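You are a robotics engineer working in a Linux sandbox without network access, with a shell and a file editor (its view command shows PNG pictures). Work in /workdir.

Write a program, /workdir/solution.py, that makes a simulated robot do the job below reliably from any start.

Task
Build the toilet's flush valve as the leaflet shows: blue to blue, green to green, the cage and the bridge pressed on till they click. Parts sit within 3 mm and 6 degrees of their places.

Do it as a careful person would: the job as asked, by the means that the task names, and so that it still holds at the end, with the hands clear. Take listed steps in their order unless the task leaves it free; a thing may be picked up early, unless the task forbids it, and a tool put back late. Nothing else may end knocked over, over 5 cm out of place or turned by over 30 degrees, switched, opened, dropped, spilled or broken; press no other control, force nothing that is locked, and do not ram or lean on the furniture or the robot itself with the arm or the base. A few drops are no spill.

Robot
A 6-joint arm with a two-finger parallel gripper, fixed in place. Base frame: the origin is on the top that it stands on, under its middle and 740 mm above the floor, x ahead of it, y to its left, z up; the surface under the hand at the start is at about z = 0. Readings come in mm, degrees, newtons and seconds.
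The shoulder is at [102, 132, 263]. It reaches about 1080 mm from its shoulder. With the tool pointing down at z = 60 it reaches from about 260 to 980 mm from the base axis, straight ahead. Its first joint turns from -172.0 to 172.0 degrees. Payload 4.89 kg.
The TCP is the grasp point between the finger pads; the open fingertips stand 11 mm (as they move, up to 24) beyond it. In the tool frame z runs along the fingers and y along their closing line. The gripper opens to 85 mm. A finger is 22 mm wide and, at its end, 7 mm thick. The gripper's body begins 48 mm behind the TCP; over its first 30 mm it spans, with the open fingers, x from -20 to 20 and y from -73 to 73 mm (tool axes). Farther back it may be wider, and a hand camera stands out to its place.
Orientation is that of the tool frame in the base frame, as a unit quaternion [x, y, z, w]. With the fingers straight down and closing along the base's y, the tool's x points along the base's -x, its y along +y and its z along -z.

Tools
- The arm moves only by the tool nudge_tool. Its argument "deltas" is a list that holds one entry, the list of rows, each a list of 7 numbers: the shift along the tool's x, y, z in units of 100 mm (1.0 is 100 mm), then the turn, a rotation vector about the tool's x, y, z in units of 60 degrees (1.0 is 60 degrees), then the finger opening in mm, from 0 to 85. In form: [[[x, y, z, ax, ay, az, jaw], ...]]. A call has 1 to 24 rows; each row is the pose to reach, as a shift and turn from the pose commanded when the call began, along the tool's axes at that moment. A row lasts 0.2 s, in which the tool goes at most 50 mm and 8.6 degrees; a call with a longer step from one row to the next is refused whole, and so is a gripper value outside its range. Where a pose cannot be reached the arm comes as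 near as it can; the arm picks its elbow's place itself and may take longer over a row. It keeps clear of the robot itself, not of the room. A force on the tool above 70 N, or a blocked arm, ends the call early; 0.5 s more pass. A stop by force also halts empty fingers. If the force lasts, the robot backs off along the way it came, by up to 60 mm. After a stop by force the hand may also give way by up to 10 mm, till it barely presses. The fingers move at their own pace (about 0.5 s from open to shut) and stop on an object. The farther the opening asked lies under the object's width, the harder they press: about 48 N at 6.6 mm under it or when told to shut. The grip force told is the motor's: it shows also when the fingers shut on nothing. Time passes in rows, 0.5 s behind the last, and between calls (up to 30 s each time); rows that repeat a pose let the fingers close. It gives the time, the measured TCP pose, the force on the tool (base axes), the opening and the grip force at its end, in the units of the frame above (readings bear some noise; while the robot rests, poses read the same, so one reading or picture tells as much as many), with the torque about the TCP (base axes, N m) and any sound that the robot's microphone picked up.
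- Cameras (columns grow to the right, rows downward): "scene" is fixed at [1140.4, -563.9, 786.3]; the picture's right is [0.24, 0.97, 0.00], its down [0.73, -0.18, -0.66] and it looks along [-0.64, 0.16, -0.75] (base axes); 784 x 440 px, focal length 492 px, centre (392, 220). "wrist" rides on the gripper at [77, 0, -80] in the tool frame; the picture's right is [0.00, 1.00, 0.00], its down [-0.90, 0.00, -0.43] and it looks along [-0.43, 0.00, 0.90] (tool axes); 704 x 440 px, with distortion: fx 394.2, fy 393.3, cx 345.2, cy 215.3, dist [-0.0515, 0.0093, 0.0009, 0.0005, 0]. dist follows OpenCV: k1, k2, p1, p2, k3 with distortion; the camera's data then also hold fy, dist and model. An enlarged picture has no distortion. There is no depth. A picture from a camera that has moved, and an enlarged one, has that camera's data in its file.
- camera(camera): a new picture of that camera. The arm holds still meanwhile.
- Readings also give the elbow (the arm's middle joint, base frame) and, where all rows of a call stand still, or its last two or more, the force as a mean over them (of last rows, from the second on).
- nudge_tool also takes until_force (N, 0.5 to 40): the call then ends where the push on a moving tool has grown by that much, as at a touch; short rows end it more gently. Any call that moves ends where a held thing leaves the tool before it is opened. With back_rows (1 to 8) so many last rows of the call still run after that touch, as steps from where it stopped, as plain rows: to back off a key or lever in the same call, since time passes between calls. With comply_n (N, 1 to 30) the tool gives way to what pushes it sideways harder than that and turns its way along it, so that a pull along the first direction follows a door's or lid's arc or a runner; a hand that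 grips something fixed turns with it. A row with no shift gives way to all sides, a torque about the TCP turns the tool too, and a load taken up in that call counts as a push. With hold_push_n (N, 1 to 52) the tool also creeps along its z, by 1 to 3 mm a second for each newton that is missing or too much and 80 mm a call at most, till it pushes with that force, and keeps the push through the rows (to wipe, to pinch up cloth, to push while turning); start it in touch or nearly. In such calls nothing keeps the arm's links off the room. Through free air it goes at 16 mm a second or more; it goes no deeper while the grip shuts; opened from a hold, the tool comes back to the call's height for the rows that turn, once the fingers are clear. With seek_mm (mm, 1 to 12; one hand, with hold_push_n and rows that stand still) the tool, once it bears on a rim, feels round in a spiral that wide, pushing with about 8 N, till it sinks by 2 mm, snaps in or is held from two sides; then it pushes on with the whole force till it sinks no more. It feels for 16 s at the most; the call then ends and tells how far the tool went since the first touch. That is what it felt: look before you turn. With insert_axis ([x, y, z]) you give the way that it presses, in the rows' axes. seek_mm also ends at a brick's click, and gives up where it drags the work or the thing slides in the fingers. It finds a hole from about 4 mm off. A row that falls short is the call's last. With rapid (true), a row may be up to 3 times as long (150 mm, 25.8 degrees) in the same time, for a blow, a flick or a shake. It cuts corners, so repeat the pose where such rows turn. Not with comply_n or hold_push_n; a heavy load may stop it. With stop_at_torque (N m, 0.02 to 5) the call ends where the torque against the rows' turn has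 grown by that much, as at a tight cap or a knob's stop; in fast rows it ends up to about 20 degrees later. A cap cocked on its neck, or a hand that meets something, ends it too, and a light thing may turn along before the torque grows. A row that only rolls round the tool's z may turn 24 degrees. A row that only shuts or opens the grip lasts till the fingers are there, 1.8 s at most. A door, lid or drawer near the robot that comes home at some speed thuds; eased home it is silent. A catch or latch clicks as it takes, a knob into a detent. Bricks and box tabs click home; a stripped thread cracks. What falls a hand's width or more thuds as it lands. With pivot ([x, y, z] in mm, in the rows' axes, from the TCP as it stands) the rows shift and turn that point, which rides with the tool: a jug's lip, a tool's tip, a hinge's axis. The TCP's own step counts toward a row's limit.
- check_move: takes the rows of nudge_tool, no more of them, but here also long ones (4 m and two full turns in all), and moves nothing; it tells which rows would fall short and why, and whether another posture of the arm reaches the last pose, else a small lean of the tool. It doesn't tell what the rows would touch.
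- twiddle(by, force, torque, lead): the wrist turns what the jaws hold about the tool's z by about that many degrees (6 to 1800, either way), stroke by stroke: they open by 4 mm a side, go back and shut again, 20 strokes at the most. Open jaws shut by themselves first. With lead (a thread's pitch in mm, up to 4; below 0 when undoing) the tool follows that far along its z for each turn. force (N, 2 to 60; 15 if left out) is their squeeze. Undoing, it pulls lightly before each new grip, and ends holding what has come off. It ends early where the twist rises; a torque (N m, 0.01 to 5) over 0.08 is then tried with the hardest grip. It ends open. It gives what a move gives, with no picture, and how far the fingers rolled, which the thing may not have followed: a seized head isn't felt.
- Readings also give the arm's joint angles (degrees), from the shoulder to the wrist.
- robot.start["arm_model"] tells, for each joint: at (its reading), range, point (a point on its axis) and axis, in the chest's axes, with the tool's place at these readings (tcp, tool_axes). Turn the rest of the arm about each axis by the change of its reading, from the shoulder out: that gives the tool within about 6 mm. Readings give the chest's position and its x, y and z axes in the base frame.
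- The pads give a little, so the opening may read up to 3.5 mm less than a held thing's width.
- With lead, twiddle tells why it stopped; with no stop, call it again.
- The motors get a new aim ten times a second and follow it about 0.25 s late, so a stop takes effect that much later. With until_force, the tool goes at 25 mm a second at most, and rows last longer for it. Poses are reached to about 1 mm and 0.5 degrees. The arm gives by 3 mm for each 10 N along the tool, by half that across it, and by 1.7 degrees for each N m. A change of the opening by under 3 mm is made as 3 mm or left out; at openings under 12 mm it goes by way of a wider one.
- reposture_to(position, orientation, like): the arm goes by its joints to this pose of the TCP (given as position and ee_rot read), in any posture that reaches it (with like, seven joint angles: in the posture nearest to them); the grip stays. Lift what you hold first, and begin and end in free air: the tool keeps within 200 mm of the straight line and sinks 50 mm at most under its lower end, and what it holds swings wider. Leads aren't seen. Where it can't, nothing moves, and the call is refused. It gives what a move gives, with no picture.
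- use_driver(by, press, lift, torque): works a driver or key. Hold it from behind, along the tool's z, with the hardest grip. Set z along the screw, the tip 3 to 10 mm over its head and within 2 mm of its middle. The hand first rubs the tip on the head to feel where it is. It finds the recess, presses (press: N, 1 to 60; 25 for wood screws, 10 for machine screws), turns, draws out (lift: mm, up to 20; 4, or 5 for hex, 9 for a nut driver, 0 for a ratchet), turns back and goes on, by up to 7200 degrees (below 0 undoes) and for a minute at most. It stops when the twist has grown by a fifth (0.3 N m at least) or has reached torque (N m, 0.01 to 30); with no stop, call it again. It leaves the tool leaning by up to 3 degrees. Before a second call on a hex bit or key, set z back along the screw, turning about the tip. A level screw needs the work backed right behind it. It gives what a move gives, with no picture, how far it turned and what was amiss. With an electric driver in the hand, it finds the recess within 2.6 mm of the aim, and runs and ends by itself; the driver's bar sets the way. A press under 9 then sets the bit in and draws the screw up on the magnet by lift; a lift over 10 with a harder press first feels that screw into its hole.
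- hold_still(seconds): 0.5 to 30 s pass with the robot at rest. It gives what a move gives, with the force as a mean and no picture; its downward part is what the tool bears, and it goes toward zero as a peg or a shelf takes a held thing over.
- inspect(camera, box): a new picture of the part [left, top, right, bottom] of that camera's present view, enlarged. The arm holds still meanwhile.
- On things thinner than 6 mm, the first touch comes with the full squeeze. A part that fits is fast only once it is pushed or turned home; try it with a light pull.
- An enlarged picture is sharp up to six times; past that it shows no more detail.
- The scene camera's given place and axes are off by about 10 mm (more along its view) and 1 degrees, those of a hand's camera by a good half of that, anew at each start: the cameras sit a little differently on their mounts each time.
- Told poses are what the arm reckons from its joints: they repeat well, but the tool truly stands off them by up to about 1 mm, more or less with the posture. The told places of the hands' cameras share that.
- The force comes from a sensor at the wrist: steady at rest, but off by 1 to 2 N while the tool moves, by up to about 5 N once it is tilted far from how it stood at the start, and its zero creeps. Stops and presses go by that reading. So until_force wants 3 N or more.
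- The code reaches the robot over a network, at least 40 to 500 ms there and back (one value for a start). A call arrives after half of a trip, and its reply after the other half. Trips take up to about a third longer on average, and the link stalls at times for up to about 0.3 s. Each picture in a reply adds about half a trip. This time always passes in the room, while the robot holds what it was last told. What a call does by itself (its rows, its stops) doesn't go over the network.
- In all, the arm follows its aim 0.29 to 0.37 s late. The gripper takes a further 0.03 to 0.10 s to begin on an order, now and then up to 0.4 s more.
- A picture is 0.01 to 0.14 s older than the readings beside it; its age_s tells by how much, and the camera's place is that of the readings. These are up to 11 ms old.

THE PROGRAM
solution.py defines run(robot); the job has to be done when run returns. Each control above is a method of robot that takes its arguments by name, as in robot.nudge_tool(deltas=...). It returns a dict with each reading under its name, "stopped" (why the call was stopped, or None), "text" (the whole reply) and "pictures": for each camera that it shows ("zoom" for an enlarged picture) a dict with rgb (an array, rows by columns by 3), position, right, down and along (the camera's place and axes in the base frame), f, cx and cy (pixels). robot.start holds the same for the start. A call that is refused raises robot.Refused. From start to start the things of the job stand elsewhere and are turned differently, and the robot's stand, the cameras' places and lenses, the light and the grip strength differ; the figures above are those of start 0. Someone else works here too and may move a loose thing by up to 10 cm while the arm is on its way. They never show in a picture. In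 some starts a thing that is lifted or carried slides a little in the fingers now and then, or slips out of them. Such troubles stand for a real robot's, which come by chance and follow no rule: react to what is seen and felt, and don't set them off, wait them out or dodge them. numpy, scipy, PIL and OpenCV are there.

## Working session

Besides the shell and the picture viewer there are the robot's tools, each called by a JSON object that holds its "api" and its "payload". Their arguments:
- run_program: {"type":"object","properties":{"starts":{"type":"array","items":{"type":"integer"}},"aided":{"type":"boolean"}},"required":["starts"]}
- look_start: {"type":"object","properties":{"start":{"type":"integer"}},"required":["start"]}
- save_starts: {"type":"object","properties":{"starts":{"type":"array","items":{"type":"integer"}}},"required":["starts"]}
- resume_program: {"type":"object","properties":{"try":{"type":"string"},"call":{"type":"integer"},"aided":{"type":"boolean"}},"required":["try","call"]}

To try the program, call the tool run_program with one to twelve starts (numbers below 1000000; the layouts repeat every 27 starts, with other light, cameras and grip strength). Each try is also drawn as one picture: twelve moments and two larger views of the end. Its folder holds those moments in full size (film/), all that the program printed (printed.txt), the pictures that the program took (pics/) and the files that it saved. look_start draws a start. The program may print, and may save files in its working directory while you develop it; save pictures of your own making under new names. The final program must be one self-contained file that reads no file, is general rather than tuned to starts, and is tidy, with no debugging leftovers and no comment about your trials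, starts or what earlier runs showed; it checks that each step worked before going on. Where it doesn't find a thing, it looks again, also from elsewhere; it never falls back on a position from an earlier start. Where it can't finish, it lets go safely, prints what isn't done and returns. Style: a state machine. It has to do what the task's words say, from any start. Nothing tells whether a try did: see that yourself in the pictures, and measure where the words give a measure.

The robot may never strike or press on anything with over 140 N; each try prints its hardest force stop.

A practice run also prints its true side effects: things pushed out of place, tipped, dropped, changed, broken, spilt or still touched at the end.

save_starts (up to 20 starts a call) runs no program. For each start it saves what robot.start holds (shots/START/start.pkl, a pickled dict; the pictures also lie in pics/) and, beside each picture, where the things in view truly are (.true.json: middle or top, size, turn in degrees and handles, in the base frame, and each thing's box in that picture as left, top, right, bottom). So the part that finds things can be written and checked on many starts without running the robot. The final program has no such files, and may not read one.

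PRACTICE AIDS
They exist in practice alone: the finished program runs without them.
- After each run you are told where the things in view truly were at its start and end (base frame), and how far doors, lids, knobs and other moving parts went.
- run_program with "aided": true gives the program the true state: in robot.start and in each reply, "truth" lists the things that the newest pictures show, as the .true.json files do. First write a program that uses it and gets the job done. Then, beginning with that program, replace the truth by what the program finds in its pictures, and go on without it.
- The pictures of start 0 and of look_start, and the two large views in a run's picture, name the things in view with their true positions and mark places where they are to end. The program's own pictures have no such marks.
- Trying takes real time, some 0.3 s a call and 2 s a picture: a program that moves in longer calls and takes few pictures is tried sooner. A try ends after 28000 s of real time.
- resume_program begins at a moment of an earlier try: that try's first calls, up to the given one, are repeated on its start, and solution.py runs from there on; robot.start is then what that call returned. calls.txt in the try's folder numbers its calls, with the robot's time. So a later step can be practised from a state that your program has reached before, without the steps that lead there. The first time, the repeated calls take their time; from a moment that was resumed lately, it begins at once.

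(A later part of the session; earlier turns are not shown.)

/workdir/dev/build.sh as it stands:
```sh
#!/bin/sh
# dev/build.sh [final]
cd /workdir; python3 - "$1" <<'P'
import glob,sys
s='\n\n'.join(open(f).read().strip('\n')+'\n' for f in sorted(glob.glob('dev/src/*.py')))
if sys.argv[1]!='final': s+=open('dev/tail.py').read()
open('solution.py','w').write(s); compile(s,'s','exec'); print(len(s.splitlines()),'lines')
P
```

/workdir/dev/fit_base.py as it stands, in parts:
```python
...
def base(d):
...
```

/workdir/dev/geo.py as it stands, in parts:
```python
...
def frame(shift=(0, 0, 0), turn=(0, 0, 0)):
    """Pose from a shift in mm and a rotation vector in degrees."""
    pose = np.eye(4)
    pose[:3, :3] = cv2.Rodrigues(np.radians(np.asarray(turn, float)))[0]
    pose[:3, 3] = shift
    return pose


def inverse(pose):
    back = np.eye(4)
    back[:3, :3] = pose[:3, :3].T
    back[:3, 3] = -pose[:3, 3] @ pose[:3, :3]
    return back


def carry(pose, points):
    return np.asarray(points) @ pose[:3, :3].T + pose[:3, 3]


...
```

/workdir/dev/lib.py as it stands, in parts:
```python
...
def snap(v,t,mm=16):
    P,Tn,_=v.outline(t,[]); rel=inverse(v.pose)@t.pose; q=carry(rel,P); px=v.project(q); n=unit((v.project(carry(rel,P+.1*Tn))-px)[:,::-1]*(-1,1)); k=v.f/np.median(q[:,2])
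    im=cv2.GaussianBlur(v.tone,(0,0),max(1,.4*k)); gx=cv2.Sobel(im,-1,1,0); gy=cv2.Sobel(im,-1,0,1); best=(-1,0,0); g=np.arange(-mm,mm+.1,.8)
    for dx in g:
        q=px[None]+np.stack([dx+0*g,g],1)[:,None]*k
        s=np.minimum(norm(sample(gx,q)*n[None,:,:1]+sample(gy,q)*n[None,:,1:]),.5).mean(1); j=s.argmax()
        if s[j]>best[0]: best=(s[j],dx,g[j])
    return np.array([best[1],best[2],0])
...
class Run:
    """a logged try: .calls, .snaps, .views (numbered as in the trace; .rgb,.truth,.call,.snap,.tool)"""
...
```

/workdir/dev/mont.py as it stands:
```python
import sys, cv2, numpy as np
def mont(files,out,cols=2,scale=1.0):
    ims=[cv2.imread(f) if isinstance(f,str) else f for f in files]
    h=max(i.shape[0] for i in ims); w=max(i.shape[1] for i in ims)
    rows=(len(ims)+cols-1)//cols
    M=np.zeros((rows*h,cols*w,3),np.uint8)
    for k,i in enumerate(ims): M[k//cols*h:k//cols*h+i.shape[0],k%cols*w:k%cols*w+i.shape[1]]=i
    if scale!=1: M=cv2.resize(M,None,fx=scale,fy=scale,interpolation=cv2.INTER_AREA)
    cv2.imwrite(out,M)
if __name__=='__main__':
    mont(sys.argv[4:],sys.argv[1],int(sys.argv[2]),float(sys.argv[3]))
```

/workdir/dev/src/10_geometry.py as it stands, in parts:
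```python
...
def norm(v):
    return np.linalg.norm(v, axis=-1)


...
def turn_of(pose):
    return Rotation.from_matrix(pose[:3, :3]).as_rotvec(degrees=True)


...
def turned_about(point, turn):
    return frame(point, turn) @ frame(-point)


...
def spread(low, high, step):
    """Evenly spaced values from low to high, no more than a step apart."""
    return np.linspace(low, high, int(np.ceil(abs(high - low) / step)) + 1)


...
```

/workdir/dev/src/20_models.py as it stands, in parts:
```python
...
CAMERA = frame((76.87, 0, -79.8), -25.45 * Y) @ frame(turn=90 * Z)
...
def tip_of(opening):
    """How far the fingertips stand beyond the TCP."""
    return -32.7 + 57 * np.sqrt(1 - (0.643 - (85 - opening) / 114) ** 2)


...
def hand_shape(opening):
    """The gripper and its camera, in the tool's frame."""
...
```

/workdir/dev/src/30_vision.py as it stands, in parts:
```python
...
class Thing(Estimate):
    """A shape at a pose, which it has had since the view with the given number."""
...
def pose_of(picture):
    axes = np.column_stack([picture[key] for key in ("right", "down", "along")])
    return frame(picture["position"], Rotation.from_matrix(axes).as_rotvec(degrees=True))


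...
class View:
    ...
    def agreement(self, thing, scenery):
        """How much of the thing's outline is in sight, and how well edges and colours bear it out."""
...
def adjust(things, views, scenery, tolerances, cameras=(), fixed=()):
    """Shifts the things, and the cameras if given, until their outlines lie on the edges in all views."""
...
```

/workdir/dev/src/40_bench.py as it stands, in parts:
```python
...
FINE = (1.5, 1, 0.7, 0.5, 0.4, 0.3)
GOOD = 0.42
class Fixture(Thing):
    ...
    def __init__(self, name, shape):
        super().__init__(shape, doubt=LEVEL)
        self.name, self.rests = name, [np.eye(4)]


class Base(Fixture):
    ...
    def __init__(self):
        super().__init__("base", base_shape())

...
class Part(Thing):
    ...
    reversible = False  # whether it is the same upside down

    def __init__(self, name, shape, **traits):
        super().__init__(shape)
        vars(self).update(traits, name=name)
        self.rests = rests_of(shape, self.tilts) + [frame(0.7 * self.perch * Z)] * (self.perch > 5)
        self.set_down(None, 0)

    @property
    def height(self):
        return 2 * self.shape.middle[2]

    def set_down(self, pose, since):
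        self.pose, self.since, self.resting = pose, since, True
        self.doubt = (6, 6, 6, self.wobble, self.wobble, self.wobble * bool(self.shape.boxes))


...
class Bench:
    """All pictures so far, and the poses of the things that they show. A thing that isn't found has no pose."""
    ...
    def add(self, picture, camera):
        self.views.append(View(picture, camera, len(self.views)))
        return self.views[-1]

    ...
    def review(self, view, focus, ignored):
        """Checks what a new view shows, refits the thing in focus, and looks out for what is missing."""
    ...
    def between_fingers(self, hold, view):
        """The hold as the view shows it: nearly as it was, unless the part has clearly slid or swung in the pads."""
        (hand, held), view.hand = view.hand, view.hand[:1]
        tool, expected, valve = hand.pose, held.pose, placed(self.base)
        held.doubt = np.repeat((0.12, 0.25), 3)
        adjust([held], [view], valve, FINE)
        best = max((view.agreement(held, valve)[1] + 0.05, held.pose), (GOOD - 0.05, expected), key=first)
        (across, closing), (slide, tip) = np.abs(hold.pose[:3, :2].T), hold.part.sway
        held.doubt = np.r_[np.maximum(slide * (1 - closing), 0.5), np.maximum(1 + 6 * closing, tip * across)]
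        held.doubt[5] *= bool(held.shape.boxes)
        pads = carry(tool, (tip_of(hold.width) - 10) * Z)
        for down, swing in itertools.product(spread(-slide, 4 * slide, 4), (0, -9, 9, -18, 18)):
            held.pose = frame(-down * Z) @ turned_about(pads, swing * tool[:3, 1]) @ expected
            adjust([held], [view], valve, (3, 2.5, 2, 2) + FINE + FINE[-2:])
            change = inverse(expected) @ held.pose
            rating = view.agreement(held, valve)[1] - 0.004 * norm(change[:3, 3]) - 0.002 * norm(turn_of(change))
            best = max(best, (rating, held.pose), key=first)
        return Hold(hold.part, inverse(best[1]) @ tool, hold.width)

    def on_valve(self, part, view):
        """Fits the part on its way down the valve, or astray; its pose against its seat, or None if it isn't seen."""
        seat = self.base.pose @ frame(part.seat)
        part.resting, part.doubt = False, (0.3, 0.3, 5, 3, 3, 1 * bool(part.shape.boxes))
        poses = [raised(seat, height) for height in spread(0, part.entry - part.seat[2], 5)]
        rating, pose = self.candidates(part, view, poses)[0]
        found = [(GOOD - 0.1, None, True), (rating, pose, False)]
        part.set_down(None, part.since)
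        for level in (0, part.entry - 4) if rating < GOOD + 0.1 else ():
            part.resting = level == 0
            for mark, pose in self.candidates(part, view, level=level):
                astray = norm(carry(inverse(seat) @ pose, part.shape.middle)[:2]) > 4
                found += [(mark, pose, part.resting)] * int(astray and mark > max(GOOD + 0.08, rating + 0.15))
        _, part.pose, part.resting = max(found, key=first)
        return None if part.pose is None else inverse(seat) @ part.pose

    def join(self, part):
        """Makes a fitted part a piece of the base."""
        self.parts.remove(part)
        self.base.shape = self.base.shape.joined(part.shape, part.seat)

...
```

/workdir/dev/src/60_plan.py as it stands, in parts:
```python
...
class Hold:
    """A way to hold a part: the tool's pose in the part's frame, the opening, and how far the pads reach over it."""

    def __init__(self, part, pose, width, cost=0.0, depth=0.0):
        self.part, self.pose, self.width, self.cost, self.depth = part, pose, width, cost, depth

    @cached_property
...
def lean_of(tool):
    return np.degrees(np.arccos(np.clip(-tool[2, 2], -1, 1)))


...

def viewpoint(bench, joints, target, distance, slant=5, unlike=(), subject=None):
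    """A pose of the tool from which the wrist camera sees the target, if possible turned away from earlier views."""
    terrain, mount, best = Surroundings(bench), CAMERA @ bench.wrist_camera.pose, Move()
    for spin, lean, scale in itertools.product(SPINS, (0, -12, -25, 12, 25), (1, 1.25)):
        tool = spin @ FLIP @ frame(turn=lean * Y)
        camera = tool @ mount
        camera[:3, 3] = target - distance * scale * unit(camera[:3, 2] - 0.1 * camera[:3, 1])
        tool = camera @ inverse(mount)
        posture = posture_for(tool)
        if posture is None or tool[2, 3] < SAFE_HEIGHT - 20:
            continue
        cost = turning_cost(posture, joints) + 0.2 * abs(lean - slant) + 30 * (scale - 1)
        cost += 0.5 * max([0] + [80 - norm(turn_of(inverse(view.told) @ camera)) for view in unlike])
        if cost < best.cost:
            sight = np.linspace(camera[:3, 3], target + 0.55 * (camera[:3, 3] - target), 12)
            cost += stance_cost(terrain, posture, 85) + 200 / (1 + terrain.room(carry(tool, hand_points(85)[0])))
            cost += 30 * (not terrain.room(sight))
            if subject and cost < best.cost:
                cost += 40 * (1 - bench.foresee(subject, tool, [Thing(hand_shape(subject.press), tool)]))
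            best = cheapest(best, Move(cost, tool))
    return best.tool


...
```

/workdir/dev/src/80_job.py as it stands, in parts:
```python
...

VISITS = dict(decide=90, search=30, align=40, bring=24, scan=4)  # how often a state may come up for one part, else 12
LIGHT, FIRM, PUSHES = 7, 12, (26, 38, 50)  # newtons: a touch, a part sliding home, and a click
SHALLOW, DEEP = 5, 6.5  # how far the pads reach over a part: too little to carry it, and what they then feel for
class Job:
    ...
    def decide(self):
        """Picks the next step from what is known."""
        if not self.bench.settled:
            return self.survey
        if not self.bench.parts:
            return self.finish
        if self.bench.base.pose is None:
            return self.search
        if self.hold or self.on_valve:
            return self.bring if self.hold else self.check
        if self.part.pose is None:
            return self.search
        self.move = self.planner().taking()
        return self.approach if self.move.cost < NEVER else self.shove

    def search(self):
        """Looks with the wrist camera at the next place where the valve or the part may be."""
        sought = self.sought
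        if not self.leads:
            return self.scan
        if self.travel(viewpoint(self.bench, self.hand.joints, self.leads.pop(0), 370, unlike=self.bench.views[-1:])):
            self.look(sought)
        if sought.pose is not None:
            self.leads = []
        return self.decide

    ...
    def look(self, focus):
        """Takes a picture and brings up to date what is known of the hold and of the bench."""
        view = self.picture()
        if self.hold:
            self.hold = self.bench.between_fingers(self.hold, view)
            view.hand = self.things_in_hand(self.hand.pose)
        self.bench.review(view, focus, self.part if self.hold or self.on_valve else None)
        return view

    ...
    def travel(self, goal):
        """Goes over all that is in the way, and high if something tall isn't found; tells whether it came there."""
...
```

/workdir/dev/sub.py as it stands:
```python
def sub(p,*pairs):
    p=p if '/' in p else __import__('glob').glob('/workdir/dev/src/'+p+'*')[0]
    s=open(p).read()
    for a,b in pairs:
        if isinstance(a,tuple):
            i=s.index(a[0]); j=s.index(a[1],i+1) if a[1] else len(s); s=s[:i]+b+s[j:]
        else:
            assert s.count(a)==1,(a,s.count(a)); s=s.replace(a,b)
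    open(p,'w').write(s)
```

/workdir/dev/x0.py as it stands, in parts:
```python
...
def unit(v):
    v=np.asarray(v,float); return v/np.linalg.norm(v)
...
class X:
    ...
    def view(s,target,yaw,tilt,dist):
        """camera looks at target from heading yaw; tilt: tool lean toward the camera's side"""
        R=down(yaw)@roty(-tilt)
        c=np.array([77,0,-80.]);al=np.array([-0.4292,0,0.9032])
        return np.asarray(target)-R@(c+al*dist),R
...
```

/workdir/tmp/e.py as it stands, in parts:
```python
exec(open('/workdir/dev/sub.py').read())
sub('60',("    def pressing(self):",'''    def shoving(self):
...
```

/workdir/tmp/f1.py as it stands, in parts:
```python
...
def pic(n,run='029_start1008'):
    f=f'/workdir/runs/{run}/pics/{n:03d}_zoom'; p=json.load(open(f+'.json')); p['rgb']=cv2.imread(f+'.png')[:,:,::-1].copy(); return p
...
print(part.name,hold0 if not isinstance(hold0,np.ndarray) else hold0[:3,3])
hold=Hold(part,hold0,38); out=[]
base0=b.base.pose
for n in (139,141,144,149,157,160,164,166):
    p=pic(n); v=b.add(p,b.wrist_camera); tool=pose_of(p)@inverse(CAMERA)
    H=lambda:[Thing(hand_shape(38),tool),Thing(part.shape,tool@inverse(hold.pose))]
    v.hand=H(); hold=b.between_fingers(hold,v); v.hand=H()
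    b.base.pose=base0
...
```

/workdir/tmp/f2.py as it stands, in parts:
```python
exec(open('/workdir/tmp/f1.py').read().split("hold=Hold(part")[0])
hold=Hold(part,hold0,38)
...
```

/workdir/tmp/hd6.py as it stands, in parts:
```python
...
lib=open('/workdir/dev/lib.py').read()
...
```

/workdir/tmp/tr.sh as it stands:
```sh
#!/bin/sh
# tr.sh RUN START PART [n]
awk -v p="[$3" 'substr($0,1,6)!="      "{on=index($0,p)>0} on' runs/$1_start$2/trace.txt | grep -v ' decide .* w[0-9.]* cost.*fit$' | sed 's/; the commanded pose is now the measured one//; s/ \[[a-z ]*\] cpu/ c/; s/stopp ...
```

View /workdir/tmp/o.png

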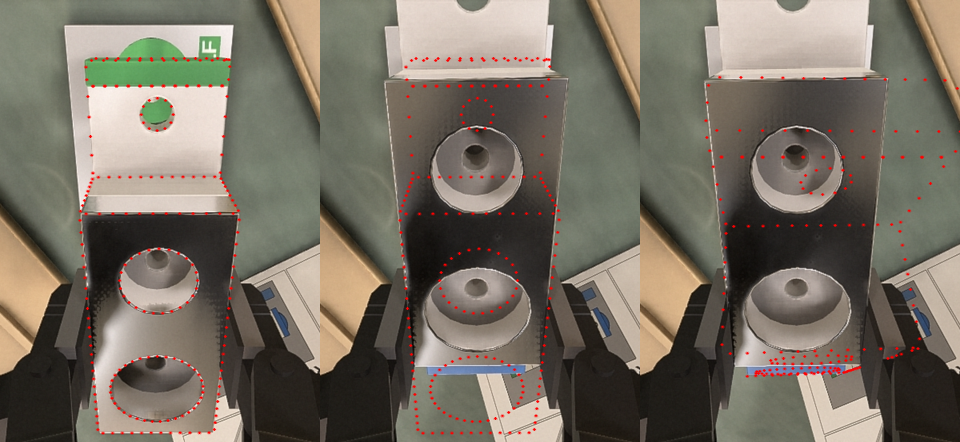

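```bash
cd /workdir && cat > tmp/f3.py <<'E'
exec(open('/workdir/tmp/f1.py').read().split("hold=Hold(part")[0])
ims=[]
for n in (221,223,230,232,237,239,246,251,257,262,269,274,280,285,293,295,301,303):
    p=pic(n); tool=pose_of(p)@inverse(CAMERA); print(n,tool[:3,3].round(),round(lean_of(tool)),end=' | ')
    im=cv2.resize(p['rgb'][:,:,::-1],(212,133),interpolation=cv2.INTER_AREA); cv2.putText(im,str(n),(3,14),0,.5,(0,0,255),2); ims.append(im)
cv2.imwrite('/workdir/tmp/o.png',np.vstack([np.hstack(ims[i:i+6]) for i in (0,6,12)]))
E
python3 tmp/f3.py | tail -1; cat runs/02[5-8]_*/trace.txt | grep "  held " | sed 's/.*share//;s/mark//' | awk '{s=($1>0.6)?"hi":"lo"; k=int($2*20)/20; c[s" "k]++} END{for(x in c) print x,c[x]}' | sort | tr '\n' ';'; cat tmp/hd7.py | head -30
```

```text
221 [ 334. -545.  201.] 0 | 223 [ 335. -545.  166.] 0 | 230 [ 334. -543.  200.] 0 | 232 [ 334. -544.  167.] 0 | 237 [ 334. -544.  201.] 0 | 239 [ 335. -545.  167.] 0 | 246 [ 120. -575.  202.] 0 | 251 [  60. -730.  200.] 0 | 257 [  60. -729.  201.] 0 | 262 [ 121. -576.  201.] 0 | 269 [ 120. -577.  201.] 0 | 274 [  60. -729.  201.] 0 | 280 [  60. -731.  201.] 1 | 285 [ 121. -577.  201.] 0 | 293 [ 120. -577.  125.] 0 | 295 [  98. -590.  124.] 0 | 301 [ 335. -544.  197.] 0 | 303 [ 335. -544.  164.] 0 | hi 0.1 1;hi 0.15 1;hi 0.4 6;hi 0.45 5;hi 0.5 17;hi 0.55 40;hi 0.6 84;hi 0.65 136;hi 0.7 137;hi 0.75 112;hi 0.8 17;lo 0.55 1;lo 0.6 1;lo 0.65 2;lo 0.7 2;lo 0.75 11;lo 0.8 5;import pickle,numpy as np,sys
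np.set_printoptions(precision=1,suppress=True)
A=pickle.load(open(f'/workdir/tmp/hd6_{sys.argv[1]}.pkl','rb')); B=pickle.load(open('/workdir/tmp/hd6_new.pkl','rb')); n=np.linalg.norm
for L in (A,B): print(len(L),'rms xy %.2f z %.2f tilt %.2f'%tuple(np.sqrt(np.mean([(n(l[3][:2])**2,l[3][2]**2,l[4]**2) for l in L],0))))
for a,b in zip(A,B):
    if n(a[3]-b[3])>1 or abs(a[4]-b[4])>2 or n(b[3])>4 or abs(b[4])>6: print(*a[:3],a[3],round(a[4]),'->',b[3],round(b[4]))
```

View /workdir/tmp/o.png

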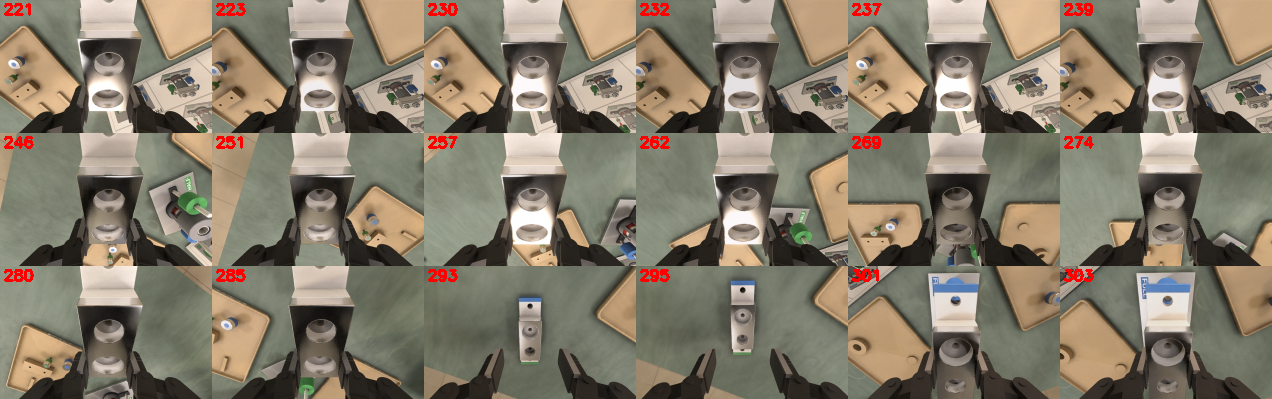

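```bash
cd /workdir && cat > tmp/e1.py <<'E'
exec(open('/workdir/dev/sub.py').read())
s=open('/workdir/dev/src/40_bench.py').read()
a=s.index("        pads = carry(tool, (tip_of(hold.width) - 10) * Z)"); z=s.index("    def on_valve(")
new='''        pads = carry(tool, (tip_of(hold.width) - 10) * Z)

        def slipped(along, down, swing):
            held.pose = frame(along * tool[:3, 0] - down * Z) @ turned_about(pads, swing * tool[:3, 1]) @ expected
            adjust([held], [view], valve, (3, 2.5, 2, 2) + FINE + FINE[-2:])
            change = inverse(expected) @ held.pose
            penalty = 0.004 * norm(change[:3, 3]) + 0.002 * norm(turn_of(change))
            return view.agreement(held, valve)[1] - penalty, held.pose

        alongs, downs = range(-48, 49, 6), spread(-slide, 4 * slide, 4)
        likely = [*itertools.product([0], downs, (0, -9, 9, -18, 18)), *itertools.product(alongs, [0], [0])]
        best = max(best, *itertools.starmap(slipped, likely), key=first)
        if best[0] < GOOD + 0.05:
            unlikely = itertools.product(alongs, downs[::2], (0, -14, 14, -28, 28))
            best = max(best, *itertools.starmap(slipped, unlikely), key=first)
        held.pose = best[1]
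        share, mark = view.agreement(held, valve)
        return Hold(hold.part, inverse(held.pose) @ tool, hold.width, belied=share > 0.5 and mark < GOOD - 0.12)

'''
open('/workdir/dev/src/40_bench.py','w').write(s[:a]+new+s[z:])
sub('60',('''    def __init__(self, part, pose, width, cost=0.0, depth=0.0):
        self.part, self.pose, self.width, self.cost, self.depth = part, pose, width, cost, depth
''','''    def __init__(self, part, pose, width, cost=0.0, depth=0.0, belied=False):
        self.part, self.pose, self.width, self.cost, self.depth = part, pose, width, cost, depth
        self.belied = belied  # whether a picture shows that the part sits otherwise, but not how
'''),
("def viewpoint(bench, joints, target, distance, slant=5, unlike=(), subject=None):","def viewpoint(bench, joints, target, distance, slant=5, unlike=(), subject=None, aside=0):"),
("unit(camera[:3, 2] - 0.1 * camera[:3, 1])","unit(camera[:3, :3] @ (aside, -0.1, 1))"))
sub('80',("VISITS = dict(decide=90, search=30, align=40, bring=24, scan=4)  # how often a state may come up for one part, else 12\n",
"VISITS = dict(decide=90, search=30, align=48, bring=24, insert=24, scan=4)  # the most for one part; 12 for other states\n"),
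('''        if self.bench.base.pose is None:
            return self.search
        if self.hold or''','''        if self.unsure_of_hold:
            return self.put_back
        if self.bench.base.pose is None:
            return self.search
        if self.hold or'''),
('''        """Looks with the wrist camera at the next place where the valve or the part may be."""
        sought = self.sought
        if not self.leads:
            return self.scan
        if self.travel(viewpoint(self.bench, self.hand.joints, self.leads.pop(0), 370, unlike=self.bench.views[-1:])):
''','''        """Looks with the wrist camera, past what the hand holds, at the next place where the valve or part may be."""
        bench, sought, aside = self.bench, self.sought, 0.55 * bool(self.hold)
        if not self.leads:
            return self.scan
        if self.travel(viewpoint(bench, self.hand.joints, self.leads.pop(0), 370, 5, bench.views[-1:], aside=aside)):
'''),
('''        if self.bench.base.pose is None:
            self.leads = [planned.goal[:3, 3]]
''','''        if self.bench.base.pose is None or self.unsure_of_hold:
            self.leads = [planned.goal[:3, 3]]
'''),
('''    @property
    def headway(self):''','''    @property
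    def unsure_of_hold(self):
        return self.hold and self.hold.belied and self.visits["put_back"] < 3

    @property
    def headway(self):'''),
('''        self.bench.review(view, focus, self.part if self.hold or self.on_valve else None)
''','''        if not self.unsure_of_hold:
            self.bench.review(view, focus, self.part if self.hold or self.on_valve else None)
'''))
E
python3 tmp/e1.py; awk 'length>120{print FILENAME": "FNR}' dev/src/*.py; sed -i 's/v.hand=H(); hold=b.between_fingers(hold,v); v.hand=H()/v.hand=H(); t0=time.time(); hold=b.between_fingers(hold,v); v.hand=H(); print(round(time.time()-t0,1),hold.belied,end=" ")/; s/(139,141,144,149,157,160,164,166)/(139,141,144,221,223,230,237,246,285)/' tmp/f1.py; python3 tmp/f1.py | tail -9; cat tmp/hd6.py
```

```text
2.0 False 139 [ 334. -544.  201.] hold [-30.2   0.1  35.1] [0.  0.4 1. ] share 0.02 mark 0.87 least 0.05 refit 0.10 [0.3 0.1 0. ]
1.3 False 141 [ 334. -545.  167.] hold [-30.2   0.1  35.1] [0.  0.4 1. ] share 0.09 mark 0.82 least 0.16 refit 0.30 [ 0.2  0.  -0. ]
1.3 False 144 [ 361. -505.  370.] hold [-30.1   0.1  35.1] [0.  0.3 0.9] share 0.02 mark 0.72 least 0.04 refit 0.07 [-0.1  0.9  0. ]
1.3 False 221 [ 334. -545.  201.] hold [-25.6   0.   34.7] [ -0.4 -12.9  -0.1] share 0.00 mark 0.00 least 0.00 refit 0.00 [0. 0. 0.]
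1.3 False 223 [ 335. -545.  166.] hold [-25.6  -0.   34.7] [ -0.4 -12.9  -0.1] share 0.04 mark 0.62 least 0.08 refit 0.15 [ 0.6 -0.4 -0. ]
1.3 False 230 [ 334. -543.  200.] hold [-24.9  -0.   34.4] [ -0.2 -15.5  -0.1] share 0.00 mark 0.00 least 0.00 refit 0.00 [0. 0. 0.]
1.2 False 237 [ 334. -544.  201.] hold [-24.8   0.   34.4] [ -0.2 -15.6  -0. ] share 0.00 mark 0.00 least 0.00 refit 0.00 [0. 0. 0.]
1.2 False 246 [ 120. -575.  202.] hold [-24.8   0.   34.4] [ -0.2 -15.6  -0.1] share 0.92 mark 0.70 least 0.36 refit 0.62 [-0.6  0.1 -0. ]
1.3 False 285 [ 121. -577.  201.] hold [-25.6   0.1  34.1] [ -0.2 -14.5   0.1] share 0.17 mark 0.73 least 0.22 refit 0.40 [0.1 0.3 0. ]
# in-hand regression straight from logs: hd6.py k n  (env OLD=srcXXX for old code)
import os
lib=open('/workdir/dev/lib.py').read()
if os.environ.get('OLD'): lib=lib.replace('/workdir/dev/src/','/workdir/keep/'+os.environ['OLD']+'/')
exec(lib)
D=[d for d in sorted(glob.glob('/workdir/runs/019_*')+glob.glob('/workdir/runs/02[1-9]_*')) if os.path.exists(d+'/log.pkl')]
out=[]
for d in D[int(sys.argv[1])::int(sys.argv[2])]:
    R=Run(d)
    for k,v in enumerate(R.views):
        if v.snap['state']!='align' or not v.hand: continue
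        x=[y for y in R.snaps if y['call']<v.call][-1]
        if x['hold'] is None: continue
        b=Bench(); b.base.pose=x['base']
        for p in list(b.parts):
            if p.name not in x['parts']: b.join(p)
        p=b.parts[0]; t=[t for t in R.calls[v.call][2].get('truth') or [] if t['name']==NAMES[p.name]]
        if not t or x['base'] is None: continue
        w=[r for n,_,r in R.calls[:v.call] if n=='nudge_tool' and not isinstance(r,str)][-1]['grip_width']; w=min((g.width for g in p.grips),key=lambda g:abs(g-w))
        hold=Hold(p,x['hold'],w); v.hand=[Thing(hand_shape(round(w)),v.tool),Thing(p.shape,v.tool@inverse(hold.pose))]
        new=b.between_fingers(hold,v); pose=v.tool@inverse(new.pose); e=carry(pose,p.shape.middle)-t[0]['centre']; a=angle(pose[:3,2],Z)
        out.append((d[14:].replace('_start','/'),k,p.name,e,min(a,180-a)-min(t[0]['tilt'],180-t[0]['tilt'])))
    del R
pickle.dump(out,open(f"/workdir/tmp/hd6_{os.environ.get('OLD','new')}.pkl",'wb'))
```

```bash
cd /workdir; sed -i "s/min(t\[0\]\['tilt'\],180-t\[0\]\['tilt'\])))/min(t[0]['tilt'],180-t[0]['tilt'])))\n        if getattr(new,'belied',0): print('belied',d,k,p.name,flush=True)/" tmp/hd6.py; (OLD=src028 python3 tmp/hd6.py 0 2 > tmp/h0.txt 2>&1 & python3 tmp/hd6.py 0 2 > tmp/h1.txt 2>&1; wait); cat tmp/h0.txt tmp/h1.txt; python3 tmp/hd7.py src028
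```

```text
Still running in the background as job /tmp/bash_jobs.1000/786d704f5a56 (pid 6458).
```

```bash
cat /tmp/bash_jobs.1000/786d704f5a56/stdout /tmp/bash_jobs.1000/786d704f5a56/stderr
```

```text
belied /workdir/runs/028_start313 17 cage
belied /workdir/runs/028_start313 18 cage
462 rms xy 0.86 z 3.55 tilt 0.80
462 rms xy 0.86 z 3.55 tilt 0.80
028/313 17 cage [  0.8  -4.3 -53.2] -6 -> [  0.8  -4.3 -53.2] -6
028/313 18 cage [  0.1  -4.2 -52.9] -6 -> [  0.1  -4.2 -52.9] -6
```

```bash
cd /workdir && cat > tmp/e1.py <<'E'
exec(open('/workdir/dev/sub.py').read())
sub('40',("""        def slipped(along, down, swing):
            held.pose = frame(along * tool[:3, 0] - down * Z) @ turned_about""","""        def slipped(shift, swing):
            held.pose = frame(shift) @ turned_about"""),
("""        alongs, downs = range(-48, 49, 6), spread(-slide, 4 * slide, 4)
        likely = [*itertools.product([0], downs, (0, -9, 9, -18, 18)), *itertools.product(alongs, [0], [0])]
""","""        downs, lengthwise = np.outer(spread(-slide, 4 * slide, 4), -Z), expected[:3, 0 if held.shape.boxes else 2]
        shifts = [step * way for way in (tool[:3, 0], lengthwise) for step in range(-60, 61, 6)]
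        likely = [*itertools.product(downs, (0, -9, 9, -18, 18)), *itertools.product(shifts, [0])]
"""),
("itertools.product(alongs, downs[::2], (0, -14, 14, -28, 28))","itertools.product([*downs, *shifts], (-14, 14, -28, 28))"))
E
python3 tmp/e1.py; awk 'length>120{print FILENAME": "FNR}' dev/src/*.py; python3 tmp/f1.py | tail -9 | cut -c1-90; sed "s#^D=.*#D=['/workdir/runs/028_start313']#; s#^pickle.dump.*#[print(*o) for o in out if o[2]=='cage']#" tmp/hd6.py > tmp/hd8.py; python3 tmp/hd8.py 0 1; (python3 tmp/hd6.py 1 2 > tmp/h1.txt 2>&1 & OLD=src028 python3 tmp/hd6.py 1 2 > tmp/h0.txt 2>&1 ; wait); cat tmp/h0.txt tmp/h1.txt; python3 tmp/hd7.py src028
```

```text
2.9 False 139 [ 334. -544.  201.] hold [-30.2   0.1  35.1] [0.  0.4 1. ] share 0.02 mark 0
2.8 False 141 [ 334. -545.  167.] hold [-30.2   0.1  35.1] [0.  0.4 1. ] share 0.09 mark 0
2.6 False 144 [ 361. -505.  370.] hold [-30.1   0.1  35.1] [0.  0.3 0.9] share 0.02 mark 0
2.1 False 221 [ 334. -545.  201.] hold [-25.6   0.   34.7] [ -0.4 -12.9  -0.1] share 0.00 
1.9 False 223 [ 335. -545.  166.] hold [-25.6  -0.   34.7] [ -0.4 -12.9  -0.1] share 0.04 
1.9 False 230 [ 334. -543.  200.] hold [-24.9  -0.   34.4] [ -0.2 -15.5  -0.1] share 0.00 
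1.9 False 237 [ 334. -544.  201.] hold [-24.8   0.   34.4] [ -0.2 -15.6  -0. ] share 0.00 
2.0 False 246 [ 120. -575.  202.] hold [-24.8   0.   34.4] [ -0.2 -15.6  -0.1] share 0.92 
2.5 False 285 [ 121. -577.  201.] hold [-25.6   0.1  34.1] [ -0.2 -14.5   0.1] share 0.17 
028/313 17 cage [ 0.63 -0.73 -1.26] -0.6715569713234606
028/313 18 cage [-0.12 -0.69 -0.83] -0.6161263411561491
Still running in the background as job /tmp/bash_jobs.1000/2b662f1b67ce (pid 6527).
```

```bash
tail -n +12 /tmp/bash_jobs.1000/2b662f1b67ce/stdout; cat /tmp/bash_jobs.1000/2b662f1b67ce/stderr; cd /workdir; sh tmp/tr.sh 028 313 cage 22; sed -n '/def between_fingers/,/def on_valve/p' dev/src/40_bench.py
```

```text
460 rms xy 0.84 z 0.86 tilt 1.44
460 rms xy 0.91 z 2.55 tilt 1.85
019/31 8 seal [0.4 0.9 1. ] -27 -> [0.4 0.9 1. ] -27
026/298 42 green button [ 1.9 -2.3 -2.8] -1 -> [ 1.9 -2.3 -2.8] -1
026/304 57 green button [-0.1  0.2  0.6] 0 -> [  7.2   0.6 -51.4] 25
 148.3 #45 v15 tick_off c0 at [232.0, -480.5, 183.5] w32.4
 148.3 #45 v15 decide c11 at [232.0, -480.5, 183.5] w32.4 cost95 lean32 open79 
 164.3 #47 v16 approach c1 at [335.5, -321.4, 121.7] w79.1 cost93 lean32 open79 
      track cage share1.00 [-0.1, -0.4, -0.2] mark0.65
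 172.5 #49 v16 grasp c0 at [335.7, -320.6, 44.8] w58.0
 176.5 #50 v16 lift c0 at [335.9, -320.3, 162.5] w58.0
 176.5 #50 v16 decide c0 at [335.9, -320.3, 162.5] w58.0 cost93 lean32 open79 
 185.0 #52 v16 bring c0 at [246.1, -501.0, 221.3] w58.0 cost56 lean58 open65 fit
 190.0 #54 v17 align c1 at [247.3, -500.5, 173.5] w58.0 cost50 lean58 open65 fit
      held [-0.0, 0.0, 0.0] [0.0, -0.0, -0.0] share1.00 mark0.10
      track base share0.34 [0.6, 0.0, -0.0] mark0.70 fresh
 190.0 #55 v18 align c1 at [247.2, -501.2, 173.4] w58.0 cost50 lean58 open65 fit
      held [-0.0, -0.0, 0.0] [-0.0, 0.0, 0.0] share1.00 mark0.17
      track base share0.23 [-0.1, -0.1, -0.0] mark0.74 fresh
 200.2 #57 v18 insert c0 at [247.4, -500.4, 81.3] w58.0
 204.8 #60 v19 release c0 at [247.4, -500.0, 165.1] w65.5
      under share0.41 mark0.44
 219.3 #65 v19 press c0 at [235.4, -500.3, 151.2] w34.0
      #63 row 13: the force on the tool changed by as much as was asked; the commanded po | None F[-0.3, 0.4, 1.5]
      #64 None | snap F[1.1, 5.3, 25.7]
      #65 row 4: the held thing left the tool | None F[-0.5, 0.1, -0.4]
 219.3 #65 v19 decide c0 at [235.4, -500.3, 151.2] w34.0 cost11 lean0 openNone 
    def between_fingers(self, hold, view):
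        """The hold as the view shows it: nearly as it was, unless the part has clearly slid or swung in the pads."""
        (hand, held), view.hand = view.hand, view.hand[:1]
        tool, expected, valve = hand.pose, held.pose, placed(self.base)
        held.doubt = np.repeat((0.12, 0.25), 3)
        adjust([held], [view], valve, FINE)
        best = max((view.agreement(held, valve)[1] + 0.05, held.pose), (GOOD - 0.05, expected), key=first)
        (across, closing), (slide, tip) = np.abs(hold.pose[:3, :2].T), hold.part.sway
        held.doubt = np.r_[np.maximum(slide * (1 - closing), 0.5), np.maximum(1 + 6 * closing, tip * across)]
        held.doubt[5] *= bool(held.shape.boxes)
        pads = carry(tool, (tip_of(hold.width) - 10) * Z)

        def slipped(shift, swing):
            held.pose = frame(shift) @ turned_about(pads, swing * tool[:3, 1]) @ expected
            adjust([held], [view], valve, (3, 2.5, 2, 2) + FINE + FINE[-2:])
            change = inverse(expected) @ held.pose
            penalty = 0.004 * norm(change[:3, 3]) + 0.002 * norm(turn_of(change))
            return view.agreement(held, valve)[1] - penalty, held.pose

        downs, lengthwise = np.outer(spread(-slide, 4 * slide, 4), -Z), expected[:3, 0 if held.shape.boxes else 2]
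        shifts = [step * way for way in (tool[:3, 0], lengthwise) for step in range(-60, 61, 6)]
        likely = [*itertools.product(downs, (0, -9, 9, -18, 18)), *itertools.product(shifts, [0])]
        best = max(best, *itertools.starmap(slipped, likely), key=first)
        if best[0] < GOOD + 0.05:
            unlikely = itertools.product([*downs, *shifts], (-14, 14, -28, 28))
            best = max(best, *itertools.starmap(slipped, unlikely), key=first)
        held.pose = best[1]
        share, mark = view.agreement(held, valve)
        return Hold(hold.part, inverse(held.pose) @ tool, hold.width, belied=share > 0.5 and mark < GOOD - 0.12)

    def on_valve(self, part, view):
```

```bash
cd /workdir && cat > tmp/e1.py <<'E'
exec(open('/workdir/dev/sub.py').read())
sub('40',("""            change = inverse(expected) @ held.pose
            penalty = 0.004 * norm(change[:3, 3]) + 0.002 * norm(turn_of(change))
""","""            change, (x, _, z) = inverse(expected) @ held.pose, carry(inverse(tool) @ held.pose, held.shape.skin).T
            gripped = ((np.abs(x) < 11) & (z < tip_of(hold.width) + 2)).any()
            penalty = 0.004 * norm(change[:3, 3]) + 0.002 * norm(turn_of(change)) + (not gripped)
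"""))
E
python3 tmp/e1.py; awk 'length>120{print FILENAME": "FNR}' dev/src/*.py
sed "s#^D=.*#D=['/workdir/runs/026_start304']#; s#^pickle.dump.*#[print(*o) for o in out if o[2]=='green button']#" tmp/hd6.py > tmp/hd8.py; python3 tmp/hd8.py 0 1 > tmp/h0.txt &
cat > tmp/hd9.py <<'E'
# wrong prior holds: is the true one recovered, or flagged?
exec(open('/workdir/dev/lib.py').read())
import collections; C=collections.Counter(); rng=np.random.default_rng(int(sys.argv[1]))
for d in sorted(glob.glob('/workdir/runs/028_*'))[int(sys.argv[1])::2]:
    R=Run(d); done=set()
    for k,v in enumerate(R.views):
        if v.snap['state']!='align' or not v.hand or v.snap['hold'] is None or v.snap['base'] is None: continue
        x=v.snap; b=Bench(); b.base.pose=x['base']
        for p in list(b.parts):
            if p.name not in x['parts']: b.join(p)
        p=b.parts[0]
        if p.name in done or (d[-3:],p.name)==('313','cage'): continue
        done.add(p.name)
        w=[r for n,_,r in R.calls[:v.call] if n=='nudge_tool' and not isinstance(r,str)][-1]['grip_width']; w=min((g.width for g in p.grips),key=lambda g:abs(g-w))
        true=v.tool@inverse(x['hold'])
        long_={'bridge':45,'cage':45,'overflow tube':30}.get(p.name,10)
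        way=v.tool[:3,0] if p.name=='bridge' or long_==10 else true[:3,2]
        s=rng.uniform(4,long_)*rng.choice((-1,1))
        hold=Hold(p,inverse(frame(s*way)@true)@v.tool,w); v.hand=[Thing(hand_shape(round(w)),v.tool),Thing(p.shape,v.tool@inverse(hold.pose))]
        new=b.between_fingers(hold,v); e=norm(carry(v.tool@inverse(new.pose),p.shape.middle)-carry(true,p.shape.middle))
        r='ok' if e<1.5 else 'belied' if new.belied else 'WRONG'; C[r]+=1
        if r!='ok': print(d[-3:],k,p.name,round(s),round(e,1),r,flush=True)
    del R
print(dict(C))
E
python3 tmp/hd9.py 0 > tmp/h1.txt 2>&1; wait; python3 tmp/hd9.py 1 >> tmp/h1.txt 2>&1; cat tmp/h0.txt tmp/h1.txt
```

```text
026/304 56 green button [ 0.23  0.22 -0.06] 0.13926707508388067
026/304 57 green button [-0.11  0.21  0.58] 0.3720789218570347
311 7 seal 8 1.8 WRONG
311 37 blue button -10 2.4 WRONG
313 44 green button -5 2.1 WRONG
315 7 seal 8 2.0 WRONG
315 17 cage -45 2.0 WRONG
315 37 blue button -5 3.0 WRONG
317 18 cage 42 55.8 WRONG
317 38 blue button -6 1.7 WRONG
317 43 green button -9 1.8 WRONG
319 13 overflow tube -6 2.1 WRONG
321 38 blue button 6 1.6 WRONG
{'WRONG': 11, 'ok': 36}
314 17 cage 23 29.1 WRONG
314 37 blue button -6 3.2 WRONG
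314 42 green button -10 3.5 WRONG
316 37 blue button -9 2.6 WRONG
316 42 green button 10 2.2 WRONG
318 39 blue button 7 1.8 WRONG
320 39 blue button 9 1.5 WRONG
322 45 green button -7 3.1 WRONG
{'ok': 40, 'WRONG': 8}
```

```bash
cd /workdir && sh dev/build.sh && mkdir -p keep/src031 && cp dev/src/*.py keep/src031/ && rm -rf runs/008_*/film runs/01[0-8]_*/pics
```

```text
2072 lines
```

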